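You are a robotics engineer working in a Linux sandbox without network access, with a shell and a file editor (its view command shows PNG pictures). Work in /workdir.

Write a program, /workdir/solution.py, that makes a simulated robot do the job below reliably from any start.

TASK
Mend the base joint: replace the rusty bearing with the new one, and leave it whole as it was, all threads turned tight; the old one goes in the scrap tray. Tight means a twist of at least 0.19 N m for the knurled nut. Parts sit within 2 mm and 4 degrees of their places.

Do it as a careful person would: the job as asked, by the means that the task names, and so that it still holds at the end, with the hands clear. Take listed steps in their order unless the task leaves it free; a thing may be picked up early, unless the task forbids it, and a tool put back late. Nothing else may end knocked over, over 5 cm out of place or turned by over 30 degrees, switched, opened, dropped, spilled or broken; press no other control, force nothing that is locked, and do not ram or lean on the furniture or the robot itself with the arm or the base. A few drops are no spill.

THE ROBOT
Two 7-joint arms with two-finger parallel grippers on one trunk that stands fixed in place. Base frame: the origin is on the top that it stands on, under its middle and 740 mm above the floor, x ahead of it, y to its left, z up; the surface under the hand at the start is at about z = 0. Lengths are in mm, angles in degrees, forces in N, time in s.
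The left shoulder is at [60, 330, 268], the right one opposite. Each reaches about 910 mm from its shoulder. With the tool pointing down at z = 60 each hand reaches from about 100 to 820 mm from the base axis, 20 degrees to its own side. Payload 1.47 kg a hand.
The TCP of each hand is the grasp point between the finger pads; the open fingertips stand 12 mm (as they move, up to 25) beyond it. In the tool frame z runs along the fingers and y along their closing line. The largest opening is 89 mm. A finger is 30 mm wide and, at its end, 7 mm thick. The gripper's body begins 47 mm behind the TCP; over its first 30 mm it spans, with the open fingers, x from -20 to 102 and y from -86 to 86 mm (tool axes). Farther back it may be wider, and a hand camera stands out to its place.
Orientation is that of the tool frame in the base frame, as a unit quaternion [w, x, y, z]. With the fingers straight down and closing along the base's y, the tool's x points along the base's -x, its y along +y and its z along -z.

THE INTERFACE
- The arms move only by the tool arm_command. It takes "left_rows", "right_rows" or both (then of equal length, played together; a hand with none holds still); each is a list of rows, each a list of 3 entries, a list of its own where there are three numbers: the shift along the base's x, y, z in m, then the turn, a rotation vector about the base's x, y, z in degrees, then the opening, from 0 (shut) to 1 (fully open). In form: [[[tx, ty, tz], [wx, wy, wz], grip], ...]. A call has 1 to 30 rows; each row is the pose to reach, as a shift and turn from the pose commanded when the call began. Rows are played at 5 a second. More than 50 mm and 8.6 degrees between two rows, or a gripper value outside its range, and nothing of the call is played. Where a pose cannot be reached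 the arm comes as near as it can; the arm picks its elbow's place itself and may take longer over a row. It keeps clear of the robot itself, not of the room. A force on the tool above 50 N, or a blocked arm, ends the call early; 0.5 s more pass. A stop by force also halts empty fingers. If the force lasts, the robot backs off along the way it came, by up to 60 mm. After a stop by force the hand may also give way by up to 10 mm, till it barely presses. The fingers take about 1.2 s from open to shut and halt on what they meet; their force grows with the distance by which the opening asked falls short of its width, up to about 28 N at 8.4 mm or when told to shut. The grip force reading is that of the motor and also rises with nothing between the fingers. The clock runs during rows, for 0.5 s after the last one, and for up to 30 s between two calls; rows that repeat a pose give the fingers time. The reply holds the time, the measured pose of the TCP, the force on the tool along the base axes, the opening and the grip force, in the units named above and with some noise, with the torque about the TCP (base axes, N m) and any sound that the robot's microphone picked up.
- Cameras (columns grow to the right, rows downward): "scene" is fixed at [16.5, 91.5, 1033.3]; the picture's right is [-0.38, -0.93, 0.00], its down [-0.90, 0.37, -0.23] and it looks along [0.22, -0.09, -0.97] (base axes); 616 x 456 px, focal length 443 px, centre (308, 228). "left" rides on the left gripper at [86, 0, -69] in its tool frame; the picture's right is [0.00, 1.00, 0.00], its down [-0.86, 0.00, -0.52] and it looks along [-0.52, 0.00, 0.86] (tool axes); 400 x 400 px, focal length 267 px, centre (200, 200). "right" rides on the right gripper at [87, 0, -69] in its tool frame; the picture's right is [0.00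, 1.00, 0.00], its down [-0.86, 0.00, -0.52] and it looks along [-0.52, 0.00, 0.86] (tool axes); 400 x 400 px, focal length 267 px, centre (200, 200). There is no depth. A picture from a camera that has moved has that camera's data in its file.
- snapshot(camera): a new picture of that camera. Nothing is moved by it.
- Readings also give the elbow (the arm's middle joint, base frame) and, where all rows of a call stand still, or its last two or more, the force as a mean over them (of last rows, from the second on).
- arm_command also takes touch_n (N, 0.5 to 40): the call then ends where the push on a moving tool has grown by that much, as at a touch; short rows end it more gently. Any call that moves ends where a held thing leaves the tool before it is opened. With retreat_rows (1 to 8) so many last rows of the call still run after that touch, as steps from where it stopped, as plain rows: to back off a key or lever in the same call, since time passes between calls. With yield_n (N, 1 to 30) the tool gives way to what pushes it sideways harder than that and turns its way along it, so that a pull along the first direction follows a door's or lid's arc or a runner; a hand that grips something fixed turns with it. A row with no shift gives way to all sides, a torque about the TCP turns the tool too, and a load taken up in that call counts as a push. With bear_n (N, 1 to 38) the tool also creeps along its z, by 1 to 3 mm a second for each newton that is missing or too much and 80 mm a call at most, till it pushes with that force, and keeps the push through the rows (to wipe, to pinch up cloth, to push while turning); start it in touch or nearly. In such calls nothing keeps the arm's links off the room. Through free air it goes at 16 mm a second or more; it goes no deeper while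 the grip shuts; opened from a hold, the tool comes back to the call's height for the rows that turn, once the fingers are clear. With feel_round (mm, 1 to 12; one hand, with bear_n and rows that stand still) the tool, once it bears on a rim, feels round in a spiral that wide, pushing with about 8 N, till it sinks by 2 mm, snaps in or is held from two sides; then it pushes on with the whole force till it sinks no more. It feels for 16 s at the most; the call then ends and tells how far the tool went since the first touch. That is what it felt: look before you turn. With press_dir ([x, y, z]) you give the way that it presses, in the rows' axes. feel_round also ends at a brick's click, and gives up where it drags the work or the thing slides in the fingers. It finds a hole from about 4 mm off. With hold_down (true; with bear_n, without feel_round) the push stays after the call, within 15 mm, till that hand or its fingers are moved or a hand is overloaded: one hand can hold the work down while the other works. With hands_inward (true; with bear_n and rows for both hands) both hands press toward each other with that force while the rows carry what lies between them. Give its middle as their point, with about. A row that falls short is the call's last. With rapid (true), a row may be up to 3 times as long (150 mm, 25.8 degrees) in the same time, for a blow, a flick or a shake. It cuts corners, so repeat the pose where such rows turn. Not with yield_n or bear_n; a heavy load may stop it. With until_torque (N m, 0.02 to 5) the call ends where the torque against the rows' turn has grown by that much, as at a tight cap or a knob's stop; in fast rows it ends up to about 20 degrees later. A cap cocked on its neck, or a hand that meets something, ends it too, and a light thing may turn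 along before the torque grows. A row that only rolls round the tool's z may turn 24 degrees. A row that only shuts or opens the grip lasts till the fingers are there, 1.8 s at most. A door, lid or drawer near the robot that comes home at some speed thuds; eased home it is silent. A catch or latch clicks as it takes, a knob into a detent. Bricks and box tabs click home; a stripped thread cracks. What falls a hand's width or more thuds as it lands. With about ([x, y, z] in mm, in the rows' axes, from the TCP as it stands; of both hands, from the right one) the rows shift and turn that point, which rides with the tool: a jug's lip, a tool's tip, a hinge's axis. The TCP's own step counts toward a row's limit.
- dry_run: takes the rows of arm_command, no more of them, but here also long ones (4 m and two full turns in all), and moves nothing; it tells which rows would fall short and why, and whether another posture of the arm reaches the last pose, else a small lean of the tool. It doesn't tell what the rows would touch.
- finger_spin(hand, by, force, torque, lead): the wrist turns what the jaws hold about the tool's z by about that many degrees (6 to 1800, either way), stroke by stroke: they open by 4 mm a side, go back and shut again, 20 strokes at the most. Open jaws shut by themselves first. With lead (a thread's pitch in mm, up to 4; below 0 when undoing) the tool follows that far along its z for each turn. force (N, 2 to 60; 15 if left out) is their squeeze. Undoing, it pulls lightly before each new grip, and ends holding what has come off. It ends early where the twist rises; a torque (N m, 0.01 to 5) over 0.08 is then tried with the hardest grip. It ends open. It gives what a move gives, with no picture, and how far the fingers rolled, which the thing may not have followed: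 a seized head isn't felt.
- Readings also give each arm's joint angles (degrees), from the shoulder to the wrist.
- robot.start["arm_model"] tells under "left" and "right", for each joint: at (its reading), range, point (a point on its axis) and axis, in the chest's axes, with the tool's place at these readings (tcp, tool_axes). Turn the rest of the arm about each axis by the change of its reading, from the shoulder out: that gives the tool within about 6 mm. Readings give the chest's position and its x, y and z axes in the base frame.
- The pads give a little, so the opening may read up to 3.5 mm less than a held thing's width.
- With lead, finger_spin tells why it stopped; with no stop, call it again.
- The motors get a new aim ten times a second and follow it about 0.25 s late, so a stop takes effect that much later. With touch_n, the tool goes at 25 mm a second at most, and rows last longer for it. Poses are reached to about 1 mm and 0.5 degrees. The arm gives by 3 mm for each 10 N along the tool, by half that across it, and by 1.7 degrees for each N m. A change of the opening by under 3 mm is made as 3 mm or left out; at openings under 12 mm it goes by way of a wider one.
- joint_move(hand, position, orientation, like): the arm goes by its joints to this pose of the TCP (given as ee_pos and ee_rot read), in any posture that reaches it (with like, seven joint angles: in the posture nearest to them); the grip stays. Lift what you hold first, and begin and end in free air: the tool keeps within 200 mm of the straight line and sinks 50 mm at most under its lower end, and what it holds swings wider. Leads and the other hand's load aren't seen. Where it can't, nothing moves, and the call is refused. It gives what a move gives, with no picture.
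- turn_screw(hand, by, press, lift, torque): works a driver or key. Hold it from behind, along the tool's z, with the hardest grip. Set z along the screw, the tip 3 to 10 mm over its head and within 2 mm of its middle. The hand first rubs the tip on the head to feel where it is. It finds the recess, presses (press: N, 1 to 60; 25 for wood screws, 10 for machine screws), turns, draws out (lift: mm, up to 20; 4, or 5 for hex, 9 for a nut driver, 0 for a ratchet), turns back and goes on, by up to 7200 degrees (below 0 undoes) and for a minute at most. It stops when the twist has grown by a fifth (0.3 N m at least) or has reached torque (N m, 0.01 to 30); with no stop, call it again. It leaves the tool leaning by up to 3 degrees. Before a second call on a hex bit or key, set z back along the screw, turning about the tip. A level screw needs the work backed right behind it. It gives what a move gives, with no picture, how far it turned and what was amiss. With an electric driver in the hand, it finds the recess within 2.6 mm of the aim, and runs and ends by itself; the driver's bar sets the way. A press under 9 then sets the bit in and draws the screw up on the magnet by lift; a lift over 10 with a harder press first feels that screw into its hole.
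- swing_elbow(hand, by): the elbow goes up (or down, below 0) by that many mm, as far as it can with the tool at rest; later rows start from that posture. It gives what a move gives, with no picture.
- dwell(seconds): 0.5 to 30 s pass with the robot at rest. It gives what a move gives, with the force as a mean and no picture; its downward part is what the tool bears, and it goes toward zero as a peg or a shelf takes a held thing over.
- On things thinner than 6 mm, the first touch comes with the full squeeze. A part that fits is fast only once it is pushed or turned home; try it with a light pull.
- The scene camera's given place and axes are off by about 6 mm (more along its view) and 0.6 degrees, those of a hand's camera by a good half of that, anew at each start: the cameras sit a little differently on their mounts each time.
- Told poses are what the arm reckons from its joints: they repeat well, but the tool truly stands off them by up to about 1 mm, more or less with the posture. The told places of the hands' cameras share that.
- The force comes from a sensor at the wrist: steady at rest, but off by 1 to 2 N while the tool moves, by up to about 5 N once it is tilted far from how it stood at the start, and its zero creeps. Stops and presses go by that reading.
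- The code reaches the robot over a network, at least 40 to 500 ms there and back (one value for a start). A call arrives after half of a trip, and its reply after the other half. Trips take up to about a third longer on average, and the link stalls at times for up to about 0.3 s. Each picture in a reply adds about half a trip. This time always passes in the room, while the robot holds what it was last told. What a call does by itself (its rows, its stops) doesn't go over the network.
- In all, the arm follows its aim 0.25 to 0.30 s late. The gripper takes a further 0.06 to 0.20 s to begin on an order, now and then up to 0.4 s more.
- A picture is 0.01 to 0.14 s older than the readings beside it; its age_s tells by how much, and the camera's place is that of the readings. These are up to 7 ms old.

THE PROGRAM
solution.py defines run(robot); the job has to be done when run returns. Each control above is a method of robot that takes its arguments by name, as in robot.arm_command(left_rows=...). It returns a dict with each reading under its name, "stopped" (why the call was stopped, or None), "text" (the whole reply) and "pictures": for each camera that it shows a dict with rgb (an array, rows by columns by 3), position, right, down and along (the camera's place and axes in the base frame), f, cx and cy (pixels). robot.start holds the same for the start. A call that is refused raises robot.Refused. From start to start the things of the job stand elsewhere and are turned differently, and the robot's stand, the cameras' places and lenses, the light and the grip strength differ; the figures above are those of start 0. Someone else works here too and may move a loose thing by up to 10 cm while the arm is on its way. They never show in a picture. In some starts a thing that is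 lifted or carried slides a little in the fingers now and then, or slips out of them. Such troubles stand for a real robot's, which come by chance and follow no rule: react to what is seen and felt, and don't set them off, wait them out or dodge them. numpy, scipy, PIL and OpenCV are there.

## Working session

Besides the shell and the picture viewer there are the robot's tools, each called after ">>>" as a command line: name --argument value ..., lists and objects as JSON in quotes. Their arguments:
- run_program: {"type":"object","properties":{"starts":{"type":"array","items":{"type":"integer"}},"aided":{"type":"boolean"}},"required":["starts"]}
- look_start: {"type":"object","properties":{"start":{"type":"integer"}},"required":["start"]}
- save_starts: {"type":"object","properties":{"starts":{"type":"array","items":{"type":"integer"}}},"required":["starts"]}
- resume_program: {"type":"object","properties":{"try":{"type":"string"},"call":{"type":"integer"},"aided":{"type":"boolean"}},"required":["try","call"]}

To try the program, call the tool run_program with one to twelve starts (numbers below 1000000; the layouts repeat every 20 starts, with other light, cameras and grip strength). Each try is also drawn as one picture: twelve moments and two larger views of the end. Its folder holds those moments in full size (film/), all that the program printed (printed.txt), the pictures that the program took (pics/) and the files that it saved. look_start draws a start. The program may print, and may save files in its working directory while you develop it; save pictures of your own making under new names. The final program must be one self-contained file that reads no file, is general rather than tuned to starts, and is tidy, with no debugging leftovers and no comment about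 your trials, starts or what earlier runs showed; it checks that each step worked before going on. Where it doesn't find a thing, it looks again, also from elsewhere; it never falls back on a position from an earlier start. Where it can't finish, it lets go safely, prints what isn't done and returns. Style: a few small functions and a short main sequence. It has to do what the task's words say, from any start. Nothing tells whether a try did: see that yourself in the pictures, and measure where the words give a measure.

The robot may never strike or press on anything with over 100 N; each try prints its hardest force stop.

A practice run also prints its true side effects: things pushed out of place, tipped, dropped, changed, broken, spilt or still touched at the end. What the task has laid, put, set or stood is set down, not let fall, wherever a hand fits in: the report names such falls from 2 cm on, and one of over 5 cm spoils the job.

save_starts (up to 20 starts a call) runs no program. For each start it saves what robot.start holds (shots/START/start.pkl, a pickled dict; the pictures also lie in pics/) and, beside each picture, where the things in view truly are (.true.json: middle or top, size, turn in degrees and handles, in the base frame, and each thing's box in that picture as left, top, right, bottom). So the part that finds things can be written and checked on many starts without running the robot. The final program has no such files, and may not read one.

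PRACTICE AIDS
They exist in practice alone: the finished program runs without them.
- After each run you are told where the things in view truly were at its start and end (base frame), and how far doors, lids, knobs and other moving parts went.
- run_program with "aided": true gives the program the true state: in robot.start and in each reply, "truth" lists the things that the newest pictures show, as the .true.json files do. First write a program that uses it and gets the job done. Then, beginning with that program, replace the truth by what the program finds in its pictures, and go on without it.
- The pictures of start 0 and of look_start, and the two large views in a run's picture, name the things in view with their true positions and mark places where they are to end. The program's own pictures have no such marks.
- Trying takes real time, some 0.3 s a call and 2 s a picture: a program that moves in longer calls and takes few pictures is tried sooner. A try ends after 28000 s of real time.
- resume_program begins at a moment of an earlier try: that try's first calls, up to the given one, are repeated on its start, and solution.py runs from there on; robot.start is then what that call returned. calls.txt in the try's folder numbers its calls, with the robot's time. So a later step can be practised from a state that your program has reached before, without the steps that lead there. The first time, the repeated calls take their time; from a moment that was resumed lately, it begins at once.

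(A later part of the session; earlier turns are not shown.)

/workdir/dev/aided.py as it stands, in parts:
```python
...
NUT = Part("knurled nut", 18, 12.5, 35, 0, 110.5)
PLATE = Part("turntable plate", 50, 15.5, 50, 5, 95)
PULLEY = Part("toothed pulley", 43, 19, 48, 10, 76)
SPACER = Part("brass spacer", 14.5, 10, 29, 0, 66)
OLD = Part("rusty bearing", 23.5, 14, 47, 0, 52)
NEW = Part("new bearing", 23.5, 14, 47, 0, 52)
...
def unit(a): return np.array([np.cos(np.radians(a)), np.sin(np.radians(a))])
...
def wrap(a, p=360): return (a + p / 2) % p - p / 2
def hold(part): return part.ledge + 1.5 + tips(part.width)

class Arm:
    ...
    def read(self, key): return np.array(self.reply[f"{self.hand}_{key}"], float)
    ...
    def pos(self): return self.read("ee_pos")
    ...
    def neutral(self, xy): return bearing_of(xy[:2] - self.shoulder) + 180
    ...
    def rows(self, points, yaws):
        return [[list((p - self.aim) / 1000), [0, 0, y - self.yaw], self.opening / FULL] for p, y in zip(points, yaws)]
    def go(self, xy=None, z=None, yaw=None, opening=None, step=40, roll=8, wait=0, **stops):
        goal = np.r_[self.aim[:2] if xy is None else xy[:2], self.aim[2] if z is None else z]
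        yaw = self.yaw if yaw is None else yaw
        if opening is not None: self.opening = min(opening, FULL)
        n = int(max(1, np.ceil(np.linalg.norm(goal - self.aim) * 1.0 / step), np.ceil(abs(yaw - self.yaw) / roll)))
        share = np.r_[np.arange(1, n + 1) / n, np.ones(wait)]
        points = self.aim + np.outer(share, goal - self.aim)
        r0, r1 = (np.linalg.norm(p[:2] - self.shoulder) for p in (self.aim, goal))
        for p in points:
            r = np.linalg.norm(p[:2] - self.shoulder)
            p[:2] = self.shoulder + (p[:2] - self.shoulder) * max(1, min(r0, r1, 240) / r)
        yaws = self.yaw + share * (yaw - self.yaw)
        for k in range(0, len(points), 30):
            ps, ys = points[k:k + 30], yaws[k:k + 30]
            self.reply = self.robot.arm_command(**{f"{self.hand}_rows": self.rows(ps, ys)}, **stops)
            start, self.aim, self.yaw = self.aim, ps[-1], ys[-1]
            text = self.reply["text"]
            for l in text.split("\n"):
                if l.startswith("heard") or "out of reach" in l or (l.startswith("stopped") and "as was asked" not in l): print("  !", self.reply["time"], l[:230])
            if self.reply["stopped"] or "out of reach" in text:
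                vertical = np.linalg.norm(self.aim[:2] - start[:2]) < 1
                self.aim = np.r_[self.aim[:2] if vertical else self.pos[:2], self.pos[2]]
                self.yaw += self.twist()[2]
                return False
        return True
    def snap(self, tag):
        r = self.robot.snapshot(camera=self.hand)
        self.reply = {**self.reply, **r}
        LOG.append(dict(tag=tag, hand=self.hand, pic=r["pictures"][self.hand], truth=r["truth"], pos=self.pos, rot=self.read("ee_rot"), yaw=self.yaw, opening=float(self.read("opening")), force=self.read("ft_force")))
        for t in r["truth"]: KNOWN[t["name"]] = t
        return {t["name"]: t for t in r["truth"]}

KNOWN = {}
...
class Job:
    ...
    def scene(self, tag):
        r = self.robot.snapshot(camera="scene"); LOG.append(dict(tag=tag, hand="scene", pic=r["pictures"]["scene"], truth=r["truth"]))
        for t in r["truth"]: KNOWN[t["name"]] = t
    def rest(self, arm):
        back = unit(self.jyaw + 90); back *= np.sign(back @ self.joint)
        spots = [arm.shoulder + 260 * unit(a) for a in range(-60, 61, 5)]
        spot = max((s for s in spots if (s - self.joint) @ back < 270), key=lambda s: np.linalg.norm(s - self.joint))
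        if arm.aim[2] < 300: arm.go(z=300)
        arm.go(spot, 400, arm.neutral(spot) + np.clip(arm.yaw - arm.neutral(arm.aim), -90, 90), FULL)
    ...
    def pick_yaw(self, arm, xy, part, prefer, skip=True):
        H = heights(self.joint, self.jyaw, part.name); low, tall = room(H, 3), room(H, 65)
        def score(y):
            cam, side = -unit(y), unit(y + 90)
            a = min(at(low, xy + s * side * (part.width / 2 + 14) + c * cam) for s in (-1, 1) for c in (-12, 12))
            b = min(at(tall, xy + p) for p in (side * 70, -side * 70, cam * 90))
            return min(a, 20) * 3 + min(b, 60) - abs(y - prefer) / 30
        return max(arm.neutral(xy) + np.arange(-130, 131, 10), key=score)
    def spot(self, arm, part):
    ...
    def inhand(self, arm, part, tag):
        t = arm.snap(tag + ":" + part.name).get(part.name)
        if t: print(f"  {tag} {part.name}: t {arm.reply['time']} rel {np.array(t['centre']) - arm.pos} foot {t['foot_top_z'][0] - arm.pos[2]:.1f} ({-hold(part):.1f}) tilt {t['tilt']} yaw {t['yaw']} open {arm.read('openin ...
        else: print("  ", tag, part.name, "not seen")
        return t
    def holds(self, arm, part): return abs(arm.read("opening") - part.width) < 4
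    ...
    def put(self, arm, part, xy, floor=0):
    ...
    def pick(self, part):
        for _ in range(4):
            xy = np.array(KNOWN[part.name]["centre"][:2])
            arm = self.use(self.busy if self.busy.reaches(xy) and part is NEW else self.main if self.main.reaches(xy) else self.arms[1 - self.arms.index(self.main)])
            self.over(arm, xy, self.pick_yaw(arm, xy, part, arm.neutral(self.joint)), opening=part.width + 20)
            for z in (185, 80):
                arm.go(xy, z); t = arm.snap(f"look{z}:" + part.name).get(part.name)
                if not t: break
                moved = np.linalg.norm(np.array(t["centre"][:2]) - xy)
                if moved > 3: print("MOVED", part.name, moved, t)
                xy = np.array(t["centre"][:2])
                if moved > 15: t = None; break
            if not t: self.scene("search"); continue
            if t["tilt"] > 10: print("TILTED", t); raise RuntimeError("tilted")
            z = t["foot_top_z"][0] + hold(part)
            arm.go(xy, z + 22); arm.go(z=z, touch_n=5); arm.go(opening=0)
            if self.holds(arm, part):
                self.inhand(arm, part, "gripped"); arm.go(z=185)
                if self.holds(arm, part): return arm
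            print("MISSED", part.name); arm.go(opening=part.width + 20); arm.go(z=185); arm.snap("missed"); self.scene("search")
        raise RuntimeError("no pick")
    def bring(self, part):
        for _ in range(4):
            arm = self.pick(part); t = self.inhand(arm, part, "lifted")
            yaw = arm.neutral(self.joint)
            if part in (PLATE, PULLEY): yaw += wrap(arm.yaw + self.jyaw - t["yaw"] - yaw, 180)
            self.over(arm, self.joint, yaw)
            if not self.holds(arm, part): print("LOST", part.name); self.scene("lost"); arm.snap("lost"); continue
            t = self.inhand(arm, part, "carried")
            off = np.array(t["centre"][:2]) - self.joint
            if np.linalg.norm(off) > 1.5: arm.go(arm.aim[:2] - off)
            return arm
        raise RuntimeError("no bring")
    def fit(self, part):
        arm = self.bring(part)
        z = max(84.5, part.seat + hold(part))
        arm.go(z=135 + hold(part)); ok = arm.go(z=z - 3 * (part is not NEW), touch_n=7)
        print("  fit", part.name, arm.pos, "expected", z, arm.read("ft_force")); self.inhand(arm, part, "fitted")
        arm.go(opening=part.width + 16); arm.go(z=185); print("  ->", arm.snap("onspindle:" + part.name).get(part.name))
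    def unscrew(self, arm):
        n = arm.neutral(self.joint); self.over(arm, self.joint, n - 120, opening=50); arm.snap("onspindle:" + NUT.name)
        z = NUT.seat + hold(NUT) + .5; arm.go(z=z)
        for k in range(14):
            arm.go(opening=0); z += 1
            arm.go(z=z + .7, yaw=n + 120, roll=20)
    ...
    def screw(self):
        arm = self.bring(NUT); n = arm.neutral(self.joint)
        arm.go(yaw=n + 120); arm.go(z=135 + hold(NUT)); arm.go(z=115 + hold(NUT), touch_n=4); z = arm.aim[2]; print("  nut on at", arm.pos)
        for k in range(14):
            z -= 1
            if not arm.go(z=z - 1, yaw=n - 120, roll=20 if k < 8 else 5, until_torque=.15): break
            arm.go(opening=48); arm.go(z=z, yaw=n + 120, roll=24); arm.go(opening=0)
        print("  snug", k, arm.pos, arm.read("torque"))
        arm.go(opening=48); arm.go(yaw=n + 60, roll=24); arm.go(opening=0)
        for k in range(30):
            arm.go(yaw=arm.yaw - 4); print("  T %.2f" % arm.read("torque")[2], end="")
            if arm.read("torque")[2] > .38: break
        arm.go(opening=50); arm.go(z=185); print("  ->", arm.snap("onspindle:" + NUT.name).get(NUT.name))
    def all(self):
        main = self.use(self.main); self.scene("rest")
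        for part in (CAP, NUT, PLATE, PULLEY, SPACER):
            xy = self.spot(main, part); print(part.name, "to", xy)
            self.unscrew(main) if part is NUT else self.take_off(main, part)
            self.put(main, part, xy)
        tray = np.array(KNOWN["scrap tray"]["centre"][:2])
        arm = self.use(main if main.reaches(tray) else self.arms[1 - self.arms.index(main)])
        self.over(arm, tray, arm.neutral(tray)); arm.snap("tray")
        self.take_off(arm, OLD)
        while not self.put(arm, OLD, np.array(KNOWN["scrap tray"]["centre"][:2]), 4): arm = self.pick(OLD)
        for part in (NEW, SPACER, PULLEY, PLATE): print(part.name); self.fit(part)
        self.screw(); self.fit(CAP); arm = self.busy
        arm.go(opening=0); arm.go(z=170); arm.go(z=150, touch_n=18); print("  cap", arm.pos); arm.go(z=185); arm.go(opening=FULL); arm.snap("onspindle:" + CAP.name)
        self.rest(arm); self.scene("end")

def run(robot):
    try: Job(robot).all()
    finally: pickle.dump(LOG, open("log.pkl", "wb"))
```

>>> run_program --starts '[0,1]' --aided true

```text
start 0: the program crashed; ended at 267 s after 154 calls; force stops 0; side effects: none; picture: runs/014_start0/film.png
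truly, at the start (base frame, mm): new bearing middle [170.0, 210.0, 7.0], turned 60.0 degrees; turntable plate middle [310.0, 80.0, 103.0], turned -90.0 degrees; knurled nut middle [310.0, 80.0, 117.0], turned -90.0 degrees; dust cap middle [310.0, 80.0, 132.0], turned -90.0 degrees; joint scrap top [407.0, -160.0, 4.0], turned -86.0 degrees; base joint leaflet middle [591.0, 15.0, 133.0], turned -84.0 degrees; scrap tray middle [407.0, -160.0, 11.0], turned -86.0 degrees
truly, at the end (base frame, mm): new bearing middle [170.0, 210.0, 7.0], turned 60.0 degrees; brass spacer middle [180.0, -85.0, 5.0], turned -89.0 degrees; toothed pulley middle [366.0, 290.0, 12.0], turned -178.0 degrees; turntable plate middle [285.0, -106.0, 8.0], turned -88.0 degrees; knurled nut middle [300.0, 247.0, 6.0], turned -94.0 degrees; dust cap middle [184.0, -16.0, 8.0], turned -55.0 degrees; rusty bearing middle [408.0, -160.0, 11.0], turned 176.0 degrees; joint scrap top [408.0, -160.0, 4.0], turned -86.0 degrees
ass spacer: t 217.8 rel [  0.1  -0.2 -21.2] foot -26.2 (-26.2) tilt 0 yaw -90.0 open 28.1 F [-0.7 -0.6  0.2]
  lifted brass spacer: t 220.6 rel [ -0.3  -0.4 -21. ] foot -26.0 (-26.2) tilt 0 yaw -90.0 open 28.1 F [-0.6  0.  -0.8]
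  carried brass spacer: t 223.6 rel [  0.8   0.4 -20.9] foot -25.9 (-26.2) tilt 0 yaw -89.0 open 28.1 F [-0.7 -0.6 -1. ]
  put brass spacer [179.9 -85.2  26.3] expected 26.2243090408641
  gripped rusty bearing: t 244.4 rel [  0.2  -0.1 -25.9] foot -32.9 (-24.6) tilt 0 yaw -90.0 open 46.9 F [-0.5 -0.3  0.3]
  lifted rusty bearing: t 247.4 rel [  0.3   0.  -26. ] foot -33.0 (-24.6) tilt 0 yaw -90.0 open 46.9 F [-0.9 -0.3 -1.5]
  carried rusty bearing: t 251.2 rel [  0.6   0.3 -27.8] foot -34.8 (-24.6) tilt 0 yaw 176.0 open 46.9 F [-0.6 -0.3 -1.1]
  put rusty bearing [ 407.4 -159.9   38.1] expected 28.554217551482182
new bearing
Traceback (most recent call last):
  File "solution.py", line 247, in run
    try: Job(robot).all()
         ~~~~~~~~~~~~~~^^
  File "solution.py", line 241, in all
    for part in (NEW, SPACER, PULLEY, PLATE): print(part.name); self.fit(part)
                                                                ~~~~~~~~^^^^^^
  File "solution.py", line 203, in fit
    arm = self.bring(part)
  File "solution.py", line 192, in bring
    arm = self.pick(part); t = self.inhand(arm, part, "lifted")
  File "solution.py", line 172, in pick
    arm = self.use(self.busy if self.busy.reaches(xy) and part is NEW else self.main if self.main.reaches(xy) else self.arms[1 - self.arms.index(self.main)])
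  File "solution.py", line 124, in use
    arm.go(self.joint, max(300, arm.aim[2]), n + np.clip(arm.yaw - arm.neutral(arm.aim), -120, 120), FULL)
    ~~~~~~^^^^^^^^^^^^^^^^^^^^^^^^^^^^^^^^^^^^^^^^^^^^^^^^^^^^^^^^^^^^^^^^^^^^^^^^^^^^^^^^^^^^^^^^^^^^^^^^
  File "solution.py", line 66, in go
    self.reply = self.robot.arm_command(**{f"{self.hand}_rows": self.rows(ps, ys)}, **stops)
                 ~~~~~~~~~~~~~~~~~~~~~~^^^^^^^^^^^^^^^^^^^^^^^^^^^^^^^^^^^^^^^^^^^^^^^^^^^^^
Refused: row 5 steps farther than a row can; nothing moved

start 1: the program ran to its end; ended at 477 s after 341 calls; force stops 0; side effects: none; picture: runs/014_start1/film.png
truly, at the start (base frame, mm): new bearing middle [589.0, 353.0, 7.0], turned -49.0 degrees; turntable plate middle [347.0, 120.0, 103.0], turned -135.0 degrees; knurled nut middle [347.0, 120.0, 117.0], turned -135.0 degrees; dust cap middle [347.0, 120.0, 132.0], turned -135.0 degrees; joint scrap top [134.0, -47.0, 4.0], turned -134.0 degrees; base joint leaflet middle [566.0, 0.0, 133.0], turned -146.0 degrees
truly, at the end (base frame, mm): turntable plate middle [347.0, 120.0, 103.0], turned -143.0 degrees; knurled nut middle [347.0, 120.0, 117.0], turned -161.0 degrees; dust cap middle [347.0, 120.0, 132.0], turned 90.0 degrees; rusty bearing middle [134.0, -47.0, 11.0], turned -128.0 degrees; joint scrap top [134.0, -47.0, 4.0], turned -134.0 degrees
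 t 302.8 rel [  0.3  -0.2 -22.4] foot -35.4 (-34.4) tilt 0 yaw -135.0 open 46.4 F [-1.3  0.1 -1. ]
  -> {'name': 'toothed pulley', 'centre': [346.0, 121.0, 88.0], 'size': [86.0, 86.0, 24.0], 'yaw': -142.0, 'tilt': 0, 'foot_top_z': [76.0, 100.0]}
turntable plate
  gripped turntable plate: t 314.2 rel [  0.2  -0.7 -21.8] foot -29.8 (-29.1) tilt 0 yaw -133.0 open 49.1 F [ 0.  -0.3  0.7]
  lifted turntable plate: t 315.8 rel [  0.5  -0.3 -22.3] foot -29.3 (-29.1) tilt 0 yaw -133.0 open 49.1 F [ 0.1 -0.2 -1.8]
  carried turntable plate: t 317.7 rel [  0.2  -0.3 -22.5] foot -30.5 (-29.1) tilt 0 yaw -135.0 open 49.1 F [-0.5  0.  -1.1]
  fit turntable plate [346.7 120.1 129.7] expected 124.12128846769147 [ 0.3 -0.3 -0.8]
  fitted turntable plate: t 321.1 rel [  0.3  -0.1 -21.7] foot -30.7 (-29.1) tilt 1 yaw -135.0 open 49.1 F [ 0.3 -0.3 -0.8]
  -> {'name': 'turntable plate', 'centre': [347.0, 120.0, 106.0], 'size': [100.0, 100.0, 15.0], 'yaw': -137.0, 'tilt': 7, 'foot_top_z': [92.0, 119.0]}
  gripped knurled nut: t 331.7 rel [  0.5  -0.1 -19.9] foot -25.9 (-25.8) tilt 0 yaw 104.0 open 36.0 F [ 0.1 -0.2  0.4]
  lifted knurled nut: t 333.3 rel [  0.3   0.  -19.8] foot -25.8 (-25.8) tilt 0 yaw 104.0 open 36.0 F [ 0.2 -0.4 -0.6]
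  carried knurled nut: t 335.1 rel [  0.6  -0.2 -19.6] foot -25.6 (-25.8) tilt 0 yaw 80.0 open 36.0 F [ 0.2 -0.3 -0.5]
  nut on at [346.6 119.7 145.3]
  ! 420.2 stopped in row 16 (left hand): the torque grew by the amount asked; the commanded pose is now the measured one
  snug 8 [346.8 120.1 136.2] [ 0.   0.1 -0.2]
  T 0.20  T 0.23  T 0.29  T 0.31  T 0.32  T 0.52  -> {'name': 'knurled nut', 'centre': [347.0, 120.0, 117.0], 'size': [36.0, 36.0, 12.0], 'yaw': -161.0, 'tilt': 0, 'foot_top_z': [111.0, 123.0]}
MISSED dust cap
  gripped dust cap: t 454.2 rel [  0.3  -0.2 -18.4] foot -26.4 (-26.5) tilt 0 yaw -135.0 open 18.7 F [ 0.4 -0.4  0.2]
  lifted dust cap: t 455.8 rel [  0.2  -1.3 -19.3] foot -26.3 (-26.5) tilt 0 yaw -135.0 open 18.7 F [ 0.4 -0.3  0.1]
  carried dust cap: t 459.9 rel [ -0.5   0.4 -19.5] foot -26.5 (-26.5) tilt 1 yaw 91.0 open 18.7 F [ 0.3 -0.4  0.3]
  fit dust cap [347.3 120.2 151.9] expected 150.49772722576816 [ 0.6 -1.2  1. ]
  fitted dust cap: t 462.4 rel [ -1.3   0.8 -18.9] foot -26.9 (-26.5) tilt 1 yaw 91.0 open 18.7 F [ 0.6 -1.2  1. ]
  -> {'name': 'dust cap', 'centre': [346.0, 121.0, 133.0], 'size': [19.0, 19.0, 15.0], 'yaw': 90.0, 'tilt': 0, 'foot_top_z': [125.0, 140.0]}
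  ! 468.5 heard: snap
  cap [346.6 119.6 163.7]
```

```bash
cd /workdir; grep -v '^  File' runs/014_start0/printed.txt | head -36 | cut -c1-135; echo; grep -n -A12 '^toothed pulley$' runs/014_start1/printed.txt | head -8 | cut -c1-135; grep -E 'pulley|MOVED|LOST' runs/014_start1/printed.txt | head -7| cut -c1-135; ls runs/014_start1
```

```text
dust cap to [185. -15.]
  gripped dust cap: t 40.4 rel [ -0.1   0.  -18.4] foot -26.4 (-26.5) tilt 0 yaw -90.0 open 18.8 F [0.7 1.1 0.3]
  ! 42.5 heard: pop
  lifted dust cap: t 42.5 rel [ -0.3   0.  -19.7] foot -26.7 (-26.5) tilt 0 yaw -90.0 open 18.8 F [-0.2 -0.4 -0.3]
  carried dust cap: t 45.0 rel [ -0.8  -0.8 -20. ] foot -27.0 (-26.5) tilt 0 yaw -55.0 open 18.8 F [-1.1 -0.3  0.2]
  put dust cap [184.6 -15.1  26.8] expected 26.49772722576816
knurled nut to [310. 250.]
  strokes 9
  lifted knurled nut: t 160.0 rel [  0.5   0.2 -20.4] foot -26.4 (-25.8) tilt 0 yaw -89.0 open 34.6 F [-0.6 -0.4 -0.7]
  carried knurled nut: t 162.6 rel [  0.3  -0.1 -19.5] foot -26.5 (-25.8) tilt 0 yaw -92.0 open 34.6 F [-0.5 -0.3 -0.5]
  put knurled nut [310.  249.5  26.1] expected 25.83921236087251
turntable plate to [ 285. -105.]
  gripped turntable plate: t 181.9 rel [  0.3   0.1 -21.1] foot -29.1 (-29.1) tilt 0 yaw -90.0 open 48.5 F [-0.7 -0.4  0.1]
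  lifted turntable plate: t 184.3 rel [  0.    0.1 -21. ] foot -29.0 (-29.1) tilt 0 yaw -90.0 open 48.5 F [-0.4 -0.2 -1.5]
  carried turntable plate: t 187.1 rel [  0.5   0.2 -21.9] foot -28.9 (-29.1) tilt 0 yaw -88.0 open 48.5 F [-0.4 -0.1 -1.9]
  put turntable plate [ 285.4 -105.7   29. ] expected 29.12128846769148
toothed pulley to [395. 280.]
  gripped toothed pulley: t 204.0 rel [ -0.1   0.  -22.5] foot -34.5 (-34.4) tilt 0 yaw -90.0 open 46.5 F [-0.9 -0.2  0. ]
  lifted toothed pulley: t 206.4 rel [  0.2  -0.4 -22.7] foot -34.7 (-34.4) tilt 0 yaw -90.0 open 46.5 F [-0.6  0.  -1.1]
  ! 209.2 heard: thud
  ! 209.2 stopped in row 7 (left hand): the held thing left the tool; the commanded pose is now the measured one
LOST toothed pulley
brass spacer to [180. -85.]
  gripped brass spacer: t 217.8 rel [  0.1  -0.2 -21.2] foot -26.2 (-26.2) tilt 0 yaw -90.0 open 28.1 F [-0.7 -0.6  0.2]
  lifted brass spacer: t 220.6 rel [ -0.3  -0.4 -21. ] foot -26.0 (-26.2) tilt 0 yaw -90.0 open 28.1 F [-0.6  0.  -0.8]
  carried brass spacer: t 223.6 rel [  0.8   0.4 -20.9] foot -25.9 (-26.2) tilt 0 yaw -89.0 open 28.1 F [-0.7 -0.6 -1. ]
  put brass spacer [179.9 -85.2  26.3] expected 26.2243090408641
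  gripped rusty bearing: t 244.4 rel [  0.2  -0.1 -25.9] foot -32.9 (-24.6) tilt 0 yaw -90.0 open 46.9 F [-0.5 -0.3  0.3]
  lifted rusty bearing: t 247.4 rel [  0.3   0.  -26. ] foot -33.0 (-24.6) tilt 0 yaw -90.0 open 46.9 F [-0.9 -0.3 -1.5]
  carried rusty bearing: t 251.2 rel [  0.6   0.3 -27.8] foot -34.8 (-24.6) tilt 0 yaw 176.0 open 46.9 F [-0.6 -0.3 -1.1]
  put rusty bearing [ 407.4 -159.9   38.1] expected 28.554217551482182
new bearing
Traceback (most recent call last):

45:toothed pulley
46-  gripped toothed pulley: t 294.6 rel [  0.8  -0.1 -22.7] foot -34.7 (-34.4) tilt 0 yaw -121.0 open 46.4 F [-0.1 -0.4  0.2]
47-  lifted toothed pulley: t 296.1 rel [  0.5  -1.  -22.5] foot -34.5 (-34.4) tilt 0 yaw -121.0 open 46.4 F [ 0.  -0.2 -0.9]
48-  carried toothed pulley: t 298.9 rel [  0.4   0.2 -23.1] foot -35.1 (-34.4) tilt 0 yaw -135.0 open 46.4 F [ 0.  -0.2 -0.7]
49-  fit toothed pulley [346.7 120.2 141.4] expected 110.41502622129181 [-1.3  0.1 -1. ]
50-  fitted toothed pulley: t 302.8 rel [  0.3  -0.2 -22.4] foot -35.4 (-34.4) tilt 0 yaw -135.0 open 46.4 F [-1.3  0.1 -1. ]
51-  -> {'name': 'toothed pulley', 'centre': [346.0, 121.0, 88.0], 'size': [86.0, 86.0, 24.0], 'yaw': -142.0, 'tilt': 0, 'foot_top_z': 
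52-turntable plate
toothed pulley to [160. 100.]
  gripped toothed pulley: t 185.7 rel [ -1.1   0.3 -22.5] foot -34.5 (-34.4) tilt 0 yaw -135.0 open 47.2 F [ 0.  -0.4  0.4]
  lifted toothed pulley: t 187.5 rel [ -0.3   0.  -22.8] foot -34.8 (-34.4) tilt 0 yaw -135.0 open 47.2 F [ 0.2 -0.6 -0.3]
  carried toothed pulley: t 189.5 rel [ -0.9  -0.2 -22.9] foot -34.9 (-34.4) tilt 0 yaw -121.0 open 46.4 F [-0.2 -0.2 -0.6]
  put toothed pulley [160.2 100.6  34.8] expected 34.41502622129181
toothed pulley
  gripped toothed pulley: t 294.6 rel [  0.8  -0.1 -22.7] foot -34.7 (-34.4) tilt 0 yaw -121.0 open 46.4 F [-0.1 -0.4  0.2]
calls.txt
film
film.png
log.pkl
pics
printed.txt
solution.py
```

```bash
cd /workdir; python3 - <<'E'
s=open('dev/aided.py').read()
s=s.replace("""        n = int(max(1, np.ceil(np.linalg.norm(goal - self.aim) * 1.0 / step), np.ceil(abs(yaw - self.yaw) / roll)))
        share = np.r_[np.arange(1, n + 1) / n, np.ones(wait)]
        points = self.aim + np.outer(share, goal - self.aim)
        r0, r1 = (np.linalg.norm(p[:2] - self.shoulder) for p in (self.aim, goal))
        for p in points:
            r = np.linalg.norm(p[:2] - self.shoulder)
            p[:2] = self.shoulder + (p[:2] - self.shoulder) * max(1, min(r0, r1, 240) / r)
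""","""        path = np.linspace(self.aim, goal, 100)
        out = path[:, :2] - self.shoulder; r = np.linalg.norm(out, axis=1)
        path[:, :2] = self.shoulder + out * np.maximum(1, min(r[0], r[-1], 250) / r)[:, None]
        length = np.r_[0, np.cumsum(np.linalg.norm(np.diff(path, axis=0), axis=1))]
        n = int(max(1, np.ceil(length[-1] / step), np.ceil(abs(yaw - self.yaw) / roll)))
        share = np.r_[np.arange(1, n + 1) / n, np.ones(wait)]
        points = np.array([np.interp(share * length[-1], length, c) for c in path.T]).T
""")
s=s.replace("""        arm.go(z=135 + hold(part)); ok = arm.go(z=z - 3 * (part is not NEW), touch_n=7)
        print("  fit", part.name, arm.pos, "expected", z, arm.read("ft_force")); self.inhand(arm, part, "fitted")
""","""        arm.go(z=135 + hold(part))
        for k in range(5):
            ok = arm.go(z=z - 5 * (part is not NEW), touch_n=8)
            print("  fit", part.name, arm.pos, "expected %.1f" % z, arm.read("ft_force"), arm.pos - arm.aim)
            if arm.pos[2] < z + 2 or not self.holds(arm, part): break
            arm.go(arm.pos[:2])
        self.inhand(arm, part, "fitted")
""")
s=s.replace("""            self.put(main, part, xy)
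""","""            while not self.put(main, part, xy):
                print("  LANDED", KNOWN[part.name])
                t = KNOWN[part.name]
                if t["foot_top_z"][0] < 1 and t["tilt"] < 5: break
                self.pick(part)
""")
s=s.replace("""            print("MISSED", part.name);""","""            print("MISSED", part.name, arm.pos, arm.read("opening"), arm.snap("missed").get(part.name));""")
s=s.replace("""self.scene("lost"); arm.snap("lost"); continue""","""self.scene("lost"); arm.snap("lost"); print("  LANDED", KNOWN[part.name]); continue""")
s=s.replace("""            if part in (PLATE, PULLEY): yaw += wrap(arm.yaw + self.jyaw - t["yaw"] - yaw, 180)""","""            if part in (PLATE, PULLEY): yaw += wrap(arm.yaw + (KNOWN[PULLEY.name]["yaw"] if part is PLATE else self.jyaw) - t["yaw"] - yaw, 180)""")
s=s.replace("""print("  ->", arm.snap("onspindle:" + part.name).get(part.name))""","""t = arm.snap("onspindle:" + part.name).get(part.name); print("  ->", t and (t["centre"], t["yaw"], t["tilt"]))""")
s=s.replace("""    finally: pickle""","""    except RuntimeError as e: print("FAILED", e)
    finally: pickle""")
s=s.replace("def run(robot):\n","""def run(robot):
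    import sys
    sys.stdout = open("out.txt", "w", buffering=1)
""")
open('dev/aided.py','w').write(s)
E
cp dev/aided.py solution.py
```

```text
(no output)
```

>>> run_program --starts '[0,2,3,4,6,8]' --aided true

```text
start 0: the program ran to its end; ended at 626 s after 378 calls; force stops 0; side effects: none; picture: runs/015_start0/film.png
truly, at the start (base frame, mm): new bearing middle [170.0, 210.0, 7.0], turned 60.0 degrees; turntable plate middle [310.0, 80.0, 103.0], turned -90.0 degrees; knurled nut middle [310.0, 80.0, 117.0], turned -90.0 degrees; dust cap middle [310.0, 80.0, 132.0], turned -90.0 degrees; joint scrap top [407.0, -160.0, 4.0], turned -86.0 degrees; base joint leaflet middle [591.0, 15.0, 133.0], turned -84.0 degrees; scrap tray middle [407.0, -160.0, 11.0], turned -86.0 degrees
truly, at the end (base frame, mm): new bearing middle [310.0, 80.0, 59.0], turned 115.0 degrees; toothed pulley middle [310.0, 80.0, 88.0], turned -90.0 degrees; turntable plate middle [310.0, 80.0, 103.0], turned -90.0 degrees; knurled nut middle [310.0, 80.0, 120.0], turned 134.0 degrees; dust cap middle [310.0, 80.0, 134.0], turned -90.0 degrees; rusty bearing middle [408.0, -160.0, 11.0], turned -179.0 degrees; joint scrap top [407.0, -160.0, 4.0], turned -86.0 degrees

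start 2: the program ran to its end; ended at 522 s after 333 calls; force stops 0; side effects: none; picture: runs/015_start2/film.png
truly, at the start (base frame, mm): new bearing middle [552.0, 243.0, 7.0], turned -97.0 degrees; toothed pulley middle [347.0, 191.0, 88.0], turned -135.0 degrees; turntable plate middle [347.0, 191.0, 103.0], turned -135.0 degrees; knurled nut middle [347.0, 191.0, 117.0], turned -135.0 degrees; dust cap middle [347.0, 191.0, 132.0], turned -135.0 degrees; joint scrap top [190.0, 51.0, 4.0], turned -156.0 degrees; base joint leaflet middle [522.0, -38.0, 133.0], turned -139.0 degrees; scrap tray middle [190.0, 51.0, 11.0], turned -156.0 degrees
truly, at the end (base frame, mm): turntable plate middle [347.0, 191.0, 103.0], turned -135.0 degrees; knurled nut middle [347.0, 191.0, 117.0], turned -12.0 degrees; dust cap middle [347.0, 191.0, 132.0], turned -133.0 degrees; rusty bearing middle [190.0, 51.0, 11.0], turned -134.0 degrees; joint scrap top [191.0, 51.0, 4.0], turned -156.0 degrees; base joint leaflet middle [522.0, -38.0, 133.0], turned -139.0 degrees

start 3: the program ran to its end; ended at 518 s after 345 calls; force stops 0; side effects: none; picture: runs/015_start3/film.png
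truly, at the start (base frame, mm): new bearing middle [365.0, 213.0, 7.0], turned -77.0 degrees; toothed pulley middle [360.0, 30.0, 88.0], turned -90.0 degrees; turntable plate middle [360.0, 30.0, 103.0], turned -90.0 degrees; knurled nut middle [360.0, 30.0, 117.0], turned -90.0 degrees; dust cap middle [360.0, 30.0, 132.0], turned -90.0 degrees; joint scrap top [388.0, -241.0, 4.0], turned -90.0 degrees; base joint leaflet middle [606.0, 135.0, 133.0], turned -95.0 degrees; scrap tray middle [388.0, -241.0, 11.0], turned -90.0 degrees
truly, at the end (base frame, mm): new bearing middle [360.0, 30.0, 59.0], turned -69.0 degrees; toothed pulley middle [360.0, 30.0, 88.0], turned -90.0 degrees; turntable plate middle [360.0, 30.0, 103.0], turned -90.0 degrees; knurled nut middle [360.0, 30.0, 117.0], turned -1.0 degrees; dust cap middle [360.0, 30.0, 132.0], turned -90.0 degrees; rusty bearing middle [387.0, -240.0, 11.0], turned -85.0 degrees; joint scrap top [389.0, -240.0, 4.0], turned -90.0 degrees

start 4: the program ran to its end; ended at 576 s after 350 calls; force stops 0; side effects: none; picture: runs/015_start4/film.png
truly, at the start (base frame, mm): new bearing middle [164.0, 242.0, 7.0], turned 0.0 degrees; turntable plate middle [210.0, 80.0, 103.0], turned -90.0 degrees; knurled nut middle [210.0, 80.0, 117.0], turned -90.0 degrees; dust cap middle [210.0, 80.0, 132.0], turned -90.0 degrees; joint scrap top [273.0, -209.0, 4.0], turned -66.0 degrees; base joint leaflet middle [489.0, 26.0, 133.0], turned -95.0 degrees; scrap tray middle [273.0, -209.0, 11.0], turned -66.0 degrees
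truly, at the end (base frame, mm): turntable plate middle [210.0, 80.0, 103.0], turned -90.0 degrees; knurled nut middle [210.0, 80.0, 117.0], turned -36.0 degrees; dust cap middle [210.0, 80.0, 132.0], turned -90.0 degrees; rusty bearing middle [273.0, -210.0, 11.0], turned -70.0 degrees; joint scrap top [273.0, -209.0, 4.0], turned -66.0 degrees

start 6: the program ran to its end; ended at 582 s after 349 calls; force stops 0; side effects: none; picture: runs/015_start6/film.png
truly, at the start (base frame, mm): new bearing middle [192.0, 204.0, 7.0], turned -90.0 degrees; turntable plate middle [260.0, 30.0, 103.0], turned -90.0 degrees; knurled nut middle [260.0, 30.0, 117.0], turned -90.0 degrees; dust cap middle [260.0, 30.0, 132.0], turned -90.0 degrees; joint scrap top [322.0, -220.0, 4.0], turned -96.0 degrees; scrap tray middle [322.0, -220.0, 11.0], turned -96.0 degrees; base joint leaflet middle [551.0, 106.0, 133.0], turned -88.0 degrees
truly, at the end (base frame, mm): turntable plate middle [260.0, 30.0, 103.0], turned -91.0 degrees; knurled nut middle [260.0, 30.0, 117.0], turned -122.0 degrees; dust cap middle [260.0, 30.0, 132.0], turned -90.0 degrees; rusty bearing middle [322.0, -220.0, 11.0], turned -89.0 degrees; joint scrap top [322.0, -220.0, 4.0], turned -96.0 degrees

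start 8: the program ran to its end; ended at 228 s after 163 calls; force stops 0; side effects: joint rusty was dropped, not set down; picture: runs/015_start8/film.png
truly, at the start (base frame, mm): new bearing middle [408.0, 21.0, 7.0], turned 37.0 degrees; toothed pulley middle [347.0, 120.0, 88.0], turned -135.0 degrees; turntable plate middle [347.0, 120.0, 103.0], turned -135.0 degrees; knurled nut middle [347.0, 120.0, 117.0], turned -135.0 degrees; dust cap middle [347.0, 120.0, 132.0], turned -135.0 degrees; rusty bearing middle [347.0, 120.0, 59.0], turned -135.0 degrees; joint scrap top [194.0, -28.0, 4.0], turned -160.0 degrees; base joint leaflet middle [604.0, -1.0, 133.0], turned -139.0 degrees; scrap tray middle [194.0, -28.0, 11.0], turned -160.0 degrees
truly, at the end (base frame, mm): new bearing middle [408.0, 21.0, 7.0], turned 37.0 degrees; brass spacer middle [535.0, 210.0, 5.0], turned -13.0 degrees; toothed pulley middle [160.0, 100.0, 12.0], turned -116.0 degrees; turntable plate middle [385.0, 310.0, 8.0], turned -133.0 degrees; knurled nut middle [465.0, 240.0, 6.0], turned 103.0 degrees; rusty bearing middle [179.0, -54.0, 11.0], turned 59.0 degrees; joint scrap top [193.0, -29.0, 4.0], turned -160.0 degrees; scrap tray middle [193.0, -29.0, 11.0], turned -160.0 degrees; base joint leaflet middle [604.0, -1.0, 133.0], turned -139.0 degrees
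```

```bash
cd /workdir; grep -E 'LOST|LANDED|MOVED|MISSED|TILTED|FAILED|reach|stopped in' runs/015*/out.txt | grep -v 'torque grew' | cut -c6-260
```

```text
015_start0/out.txt:  ! 311.7 right hand out of reach, approached as far as the arm can: row 23 (row 23: the arm would meet the other arm; short by 7.0 mm and 7.0 degrees)
015_start0/out.txt:  ! 312.8 right hand out of reach, approached as far as the arm can: row 1 (row 1: the arm would meet the other arm; short by 15.0 mm and 0.0 degrees)
015_start0/out.txt:  ! 314.5 right hand out of reach, approached as far as the arm can: row 1 (row 1: the arm would meet the other arm; short by 33.0 mm and 0.0 degrees)
015_start0/out.txt:  ! 316.2 right hand out of reach, approached as far as the arm can: row 1 (row 1: the arm would meet the other arm; short by 34.0 mm and 0.0 degrees)
015_start0/out.txt:MISSED brass spacer [180.7 -85.3  25.9] 0.0 {'name': 'brass spacer', 'centre': [128.0, -8.0, 5.0], 'size': [29.0, 29.0, 10.0], 'yaw': -99.0, 'tilt': 0, 'foot_top_z': [0.0, 10.0]}
015_start0/out.txt:  ! 544.3 stopped in row 4 (left hand): the held thing left the tool; the commanded pose is now the measured one
015_start0/out.txt:  ! 548.9 left hand out of reach, approached as far as the arm can: row 7 (row 7: the arm would meet the robot's body; short by 0.0 mm and 7.0 degrees)
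015_start0/out.txt:  ! 552.1 stopped in row 1 (left hand): the held thing left the tool; the commanded pose is now the measured one
015_start2/out.txt:MOVED turntable plate 83.48652585896721 {'name': 'turntable plate', 'centre': [489.0, 406.0, 8.0], 'size': [100.0, 100.0, 15.0], 'yaw': -131.0, 'tilt': 0, 'foot_top_z': [0.0, 15.0]}
015_start4/out.txt:  ! 302.2 right hand out of reach, approached as far as the arm can: row 26 (row 26: the arm would meet the other arm; short by 5.0 mm and 6.0 degrees)
015_start4/out.txt:  ! 303.2 right hand out of reach, approached as far as the arm can: row 1 (row 1: the arm would meet the other arm; short by 11.0 mm and 0.0 degrees)
015_start4/out.txt:  ! 304.5 right hand out of reach, approached as far as the arm can: row 1 (row 1: the arm would meet the other arm; short by 34.0 mm and 0.0 degrees)
015_start4/out.txt:  ! 305.9 right hand out of reach, approached as far as the arm can: row 1 (row 1: the arm would meet the other arm; short by 34.0 mm and 0.0 degrees)
015_start6/out.txt:  ! 310.1 right hand out of reach, approached as far as the arm can: row 12 (row 12: the arm would meet the other arm; short by 8.0 mm and 4.0 degrees)
015_start8/out.txt:  ! 223.8 stopped in row 7 (left hand): the held thing left the tool; the commanded pose is now the measured one
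015_start8/out.txt:LOST rusty bearing
015_start8/out.txt:TILTED {'name': 'rusty bearing', 'centre': [179.0, -54.0, 11.0], 'size': [47.0, 47.0, 14.0], 'yaw': 59.0, 'tilt': 180, 'foot_top_z': [4.0, 18.0]}
015_start8/out.txt:FAILED tilted
```

```bash
cd /workdir; sed -n '/^new bearing/,$p' runs/015_start0/out.txt | cut -c1-150 | grep -v 'would meet the other'; grep -E 'snug|  T |  fit ' runs/015_start[2346]/out.txt | cut -c14-150
```

```text
new bearing
  gripped new bearing: t 325.7 rel [-10.2  -1.5 -17.8] foot -24.8 (-24.6) tilt 0 yaw 60.0 open 45.9 F [ 0.  -0.5  2.3]
  lifted new bearing: t 328.4 rel [-10.2  -0.6 -17.3] foot -24.3 (-24.6) tilt 0 yaw 60.0 open 45.9 F [ 0.1 -0.2 -1.1]
  carried new bearing: t 331.3 rel [ -4.5 -10.  -17.5] foot -24.5 (-24.6) tilt 0 yaw 115.0 open 45.9 F [-0.1  0.  -1.3]
  fit new bearing [315.3  90.   84.4] expected 84.5 [ 0.1 -0.1 -1.1] [ 0.3  0.  -0.1]
  fitted new bearing: t 338.0 rel [ -5.3 -10.  -18.4] foot -25.4 (-24.6) tilt 0 yaw 115.0 open 45.9 F [ 0.1 -0.1 -1.1]
  -> ([310.0, 80.0, 59.0], 115.0, 0)
brass spacer
MISSED brass spacer [180.7 -85.3  25.9] 0.0 {'name': 'brass spacer', 'centre': [128.0, -8.0, 5.0], 'size': [29.0, 29.0, 10.0], 'yaw': -99.0, 'tilt': 0
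  gripped brass spacer: t 380.6 rel [  0.3   0.  -21.4] foot -26.4 (-26.2) tilt 0 yaw -99.0 open 28.7 F [-0.7 -0.3  0.1]
  lifted brass spacer: t 383.2 rel [ -0.5  -0.9 -21.1] foot -26.1 (-26.2) tilt 0 yaw -99.0 open 28.7 F [-0.5 -0.2 -0.5]
  carried brass spacer: t 386.6 rel [  0.4  -0.7 -21. ] foot -26.0 (-26.2) tilt 0 yaw -135.0 open 28.7 F [-0.8 -0.4 -0.4]
  fit brass spacer [309.8  79.7 132.9] expected 92.2 [-0.9 -0.1 -0.6] [-0.2 -0.3  0. ]
  fit brass spacer [309.8  79.7  91.3] expected 92.2 [-0.9  0.7  0.1] [0. 0. 0.]
  fitted brass spacer: t 394.9 rel [  0.2   0.3 -20.3] foot -25.3 (-26.2) tilt 0 yaw -135.0 open 28.7 F [-0.9  0.7  0.1]
  -> ([310.0, 80.0, 71.0], -136.0, 0)
toothed pulley
  gripped toothed pulley: t 411.1 rel [ -0.1   1.5 -22.5] foot -34.5 (-34.4) tilt 0 yaw -123.0 open 46.5 F [-0.5 -0.2  0. ]
  lifted toothed pulley: t 413.4 rel [  0.8   0.5 -21.8] foot -33.8 (-34.4) tilt 0 yaw -123.0 open 46.5 F [-0.7 -0.1 -1. ]
  carried toothed pulley: t 416.3 rel [  0.2   0.9 -22.4] foot -34.4 (-34.4) tilt 0 yaw -91.0 open 46.5 F [-0.5 -0.5 -0.3]
  fit toothed pulley [310.5  79.3 110.4] expected 110.4 [-0.9  0.3  0.4] [ 0.5 -0.7  0. ]
  fitted toothed pulley: t 421.8 rel [ -0.5   0.7 -22.4] foot -34.4 (-34.4) tilt 0 yaw -91.0 open 46.5 F [-0.9  0.3  0.4]
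  -> ([310.0, 80.0, 88.0], -91.0, 0)
turntable plate
  gripped turntable plate: t 436.9 rel [ -0.1   0.6 -21.9] foot -29.9 (-29.1) tilt 0 yaw -88.0 open 48.5 F [-0.6 -0.8  0. ]
  lifted turntable plate: t 439.4 rel [ -0.3   0.6 -21.7] foot -29.7 (-29.1) tilt 0 yaw -88.0 open 48.5 F [-0.6 -0.1 -2.1]
  carried turntable plate: t 442.1 rel [ -0.8   0.2 -21.8] foot -29.8 (-29.1) tilt 0 yaw -90.0 open 48.5 F [-0.9 -0.4 -1.4]
  fit turntable plate [310.3  79.4 124.2] expected 124.1 [-0.8  0.6 -0.1] [ 0.3 -0.6  0. ]
  fitted turntable plate: t 446.6 rel [ -0.3   0.6 -21.2] foot -29.2 (-29.1) tilt 0 yaw -90.0 open 48.5 F [-0.8  0.6 -0.1]
  -> ([310.0, 80.0, 103.0], -90.0, 0)
  gripped knurled nut: t 461.2 rel [  0.3   0.2 -20.1] foot -26.1 (-25.8) tilt 0 yaw -92.0 open 34.6 F [-1.   0.   0.1]
  lifted knurled nut: t 463.4 rel [  0.3   0.2 -19.1] foot -26.1 (-25.8) tilt 0 yaw -92.0 open 34.6 F [-1.  -0.1 -0.6]
  carried knurled nut: t 466.7 rel [ -0.5  -0.1 -20.3] foot -26.3 (-25.8) tilt 0 yaw -89.0 open 34.6 F [-0.6  0.  -0.5]
  nut on at [310.3  79.7 154.4]
  ! 544.3 stopped in row 4 (left hand): the held thing left the tool; the commanded pose is now the measured one
  snug 7 [311.   78.5 153.6] [ 0.1 -0.1  0. ]
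  ! 548.9 left hand out of reach, approached as far as the arm can: row 7 (row 7: the arm would meet the robot's body; short by 0.0 mm and 7.0 degrees
  ! 552.1 stopped in row 1 (left hand): the held thing left the tool; the commanded pose is now the measured one
  T 0.00  T 0.00  T 0.00  T 0.00  T 0.00  T 0.00  T -0.01  T 0.00  T 0.00  T 0.00  T 0.00  T 0.00  T 0.00  T 0.00  T -0.01  T 0.00  T 0.00  T 0.00  T 
  gripped dust cap: t 599.0 rel [ -1.2  -0.3 -18.3] foot -26.3 (-26.5) tilt 0 yaw -55.0 open 18.8 F [-0.8 -0.6  0.1]
  lifted dust cap: t 601.3 rel [ -0.5  -0.8 -18.6] foot -26.6 (-26.5) tilt 0 yaw -55.0 open 18.8 F [-1.1 -0.6 -0.3]
  carried dust cap: t 603.7 rel [ -0.2   0.1 -18.7] foot -25.7 (-26.5) tilt 0 yaw -90.0 open 18.8 F [-0.7 -0.5 -0.6]
  fit dust cap [310.5  79.3 152.2] expected 150.5 [-0.9  0.3  0.9] [ 0.5 -0.7  0. ]
  fitted dust cap: t 607.0 rel [ -0.5   0.7 -18.2] foot -26.2 (-26.5) tilt 0 yaw -90.0 open 18.8 F [-0.9  0.3  0.9]
  -> ([310.0, 80.0, 134.0], -90.0, 0)
  cap [310.9  78.6 165. ]
t2/out.txt:  fit new bearing [346.6 191.3  85.1] expected 84.5 [-0.5  0.1 -1.3] [-0.4  0.3  0.6]
t2/out.txt:  fit brass spacer [347.1 190.9  93.4] expected 92.2 [0.  0.6 0.6] [ 0.1 -0.1  0. ]
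t2/out.txt:  fit toothed pulley [346.9 191.2 110.4] expected 110.4 [-0.4  0.6  0.6] [-0.1  0.2  0. ]
t2/out.txt:  fit turntable plate [347.1 191.  124.3] expected 124.1 [-0.6  0.1  0. ] [0.1 0.  0. ]
t2/out.txt:  snug 8 [346.4 190.8 136.2] [-0.  -0.  -0.2]
t2/out.txt:  T 0.24  T 0.32  T 0.35  T 0.35  T 0.27  T 0.21  T 0.06  T 0.35  T 0.59  -> {'name': 'knurled nut', 'centre': [347.0, 191.0, 
t2/out.txt:  fit dust cap [345.9 191.1 150.3] expected 150.5 [-1.7  1.2 -1.8] [-1.1  0.1  0. ]
t3/out.txt:  fit new bearing [359.2  30.2  84.5] expected 84.5 [ 0.1 -0.5 -1. ] [-0.8  0.2  0. ]
t3/out.txt:  fit brass spacer [359.8  29.6  92.1] expected 92.2 [-0.1  0.   0.4] [-0.2 -0.4  0. ]
t3/out.txt:  fit toothed pulley [360.1  29.6 110.4] expected 110.4 [-0.3  0.2  0.8] [ 0.1 -0.4  0. ]
t3/out.txt:  fit turntable plate [360.2  30.  124.3] expected 124.1 [0.  0.1 0.3] [0.2 0.  0. ]
t3/out.txt:  snug 8 [359.5  29.8 136. ] [ 0.   0.  -0.2]
t3/out.txt:  T 0.21  T 0.27  T 0.28  T 0.20  T 0.12  T 0.33  T 0.31  T 0.41  -> {'name': 'knurled nut', 'centre': [360.0, 30.0, 117.0], '
t3/out.txt:  fit dust cap [359.4  30.1 151.3] expected 150.5 [ 0.9 -0.3  0.8] [-0.6  0.1  0. ]
t4/out.txt:  fit new bearing [211.2  83.   84.1] expected 84.5 [ 0.3  0.1 -0.9] [-0.8  0.  -0.4]
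t4/out.txt:  fit brass spacer [209.9  79.4  92.8] expected 92.2 [0.5 0.1 0.9] [-0.1 -0.6  0. ]
t4/out.txt:  fit toothed pulley [209.9  79.6 110.1] expected 110.4 [-0.2  0.8  0.9] [-0.1 -0.4  0. ]
t4/out.txt:  fit turntable plate [209.9  79.4 124.5] expected 124.1 [-0.1  0.5  0.4] [-0.1 -0.6  0. ]
t4/out.txt:  snug 8 [210.5  80.3 135.4] [-0.1 -0.  -0.2]
t4/out.txt:  T 0.17  T 0.23  T 0.29  T 0.34  T 0.34  T 0.49  -> {'name': 'knurled nut', 'centre': [210.0, 80.0, 117.0], 'size': [36.0, 36
t4/out.txt:  fit dust cap [209.4  81.2 150.3] expected 150.5 [-1.4  0.6  0.3] [-0.6  1.2  0. ]
t6/out.txt:  fit new bearing [259.9  28.9  84.6] expected 84.5 [ 0.2  1.  -0.6] [-0.1 -1.1  0.1]
t6/out.txt:  fit brass spacer [260.2  29.5  91.4] expected 92.2 [0.  0.3 1. ] [ 0.2 -0.5  0. ]
t6/out.txt:  fit toothed pulley [260.2  29.4 110.3] expected 110.4 [-0.2  0.3  1.3] [ 0.2 -0.6  0. ]
t6/out.txt:  fit turntable plate [259.8  29.8 124. ] expected 124.1 [0.2 0.5 0.8] [-0.2 -0.2  0. ]
t6/out.txt:  snug 8 [259.6  30.1 137.3] [ 0.1  0.  -0.1]
t6/out.txt:  T 0.12  T 0.26  T 0.30  T 0.35  T 0.36  T 0.55  -> {'name': 'knurled nut', 'centre': [260.0, 30.0, 117.0], 'size': [36.0, 36
t6/out.txt:  fit dust cap [260.   30.3 149.7] expected 150.5 [ 2.5 -2.4 -6.9] [0.  0.3 0. ]
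```

```bash
cd /workdir; python3 - <<'E'
s=open('dev/aided.py').read()
s=s.replace("""        spots = [arm.shoulder + 260 * unit(a) for a in range(-60, 61, 5)]""","""        spots = [arm.shoulder + r * unit(a) for a in range(-75, 76, 5) for r in (260, 390)]""")
s=s.replace("""        return max(arm.neutral(xy) + np.arange(-130, 131, 10), key=score)""","""        for y in sorted(arm.neutral(xy) + np.arange(-130, 131, 10), key=score, reverse=True):
            ps = [np.r_[arm.aim[:2], max(185, arm.aim[2])], np.r_[(xy + arm.aim[:2]) / 2, 185], np.r_[xy, 185], np.r_[xy, 25]]
            r = self.robot.dry_run(**{arm.hand + "_rows": arm.rows(ps, [arm.yaw, (arm.yaw + y) / 2, y, y])})
            if "every row" in r["text"]: return y
            print("  dry", y - arm.neutral(xy), r["text"][:140])
        raise RuntimeError("no yaw")""")
s=s.replace("""arm.go(z=115 + hold(NUT), touch_n=4); z = arm.aim[2]; print("  nut on at", arm.pos)""","""
        for k in range(4):
            arm.go(z=115 + hold(NUT), touch_n=6); print("  nut on at", arm.pos, arm.pos - arm.aim)
            if arm.pos[2] < 123 + hold(NUT): break
            if k == 1:
                arm.go(wait=2, bear_n=8, feel_round=4); print("  felt", arm.pos, arm.reply["text"][-300:]); arm.aim = arm.pos
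        z = arm.aim[2]""")
s=s.replace("""if t["tilt"] > 10:""","""if t["tilt"] > 10 and not (t["tilt"] > 170 and part in (OLD, NEW, SPACER, NUT)):""")
s=s.replace("arm.read(\"torque\")[2] > .38","arm.read(\"torque\")[2] > .3")
open('dev/aided.py','w').write(s)
E
cp dev/aided.py solution.py
```

```text
(no output)
```

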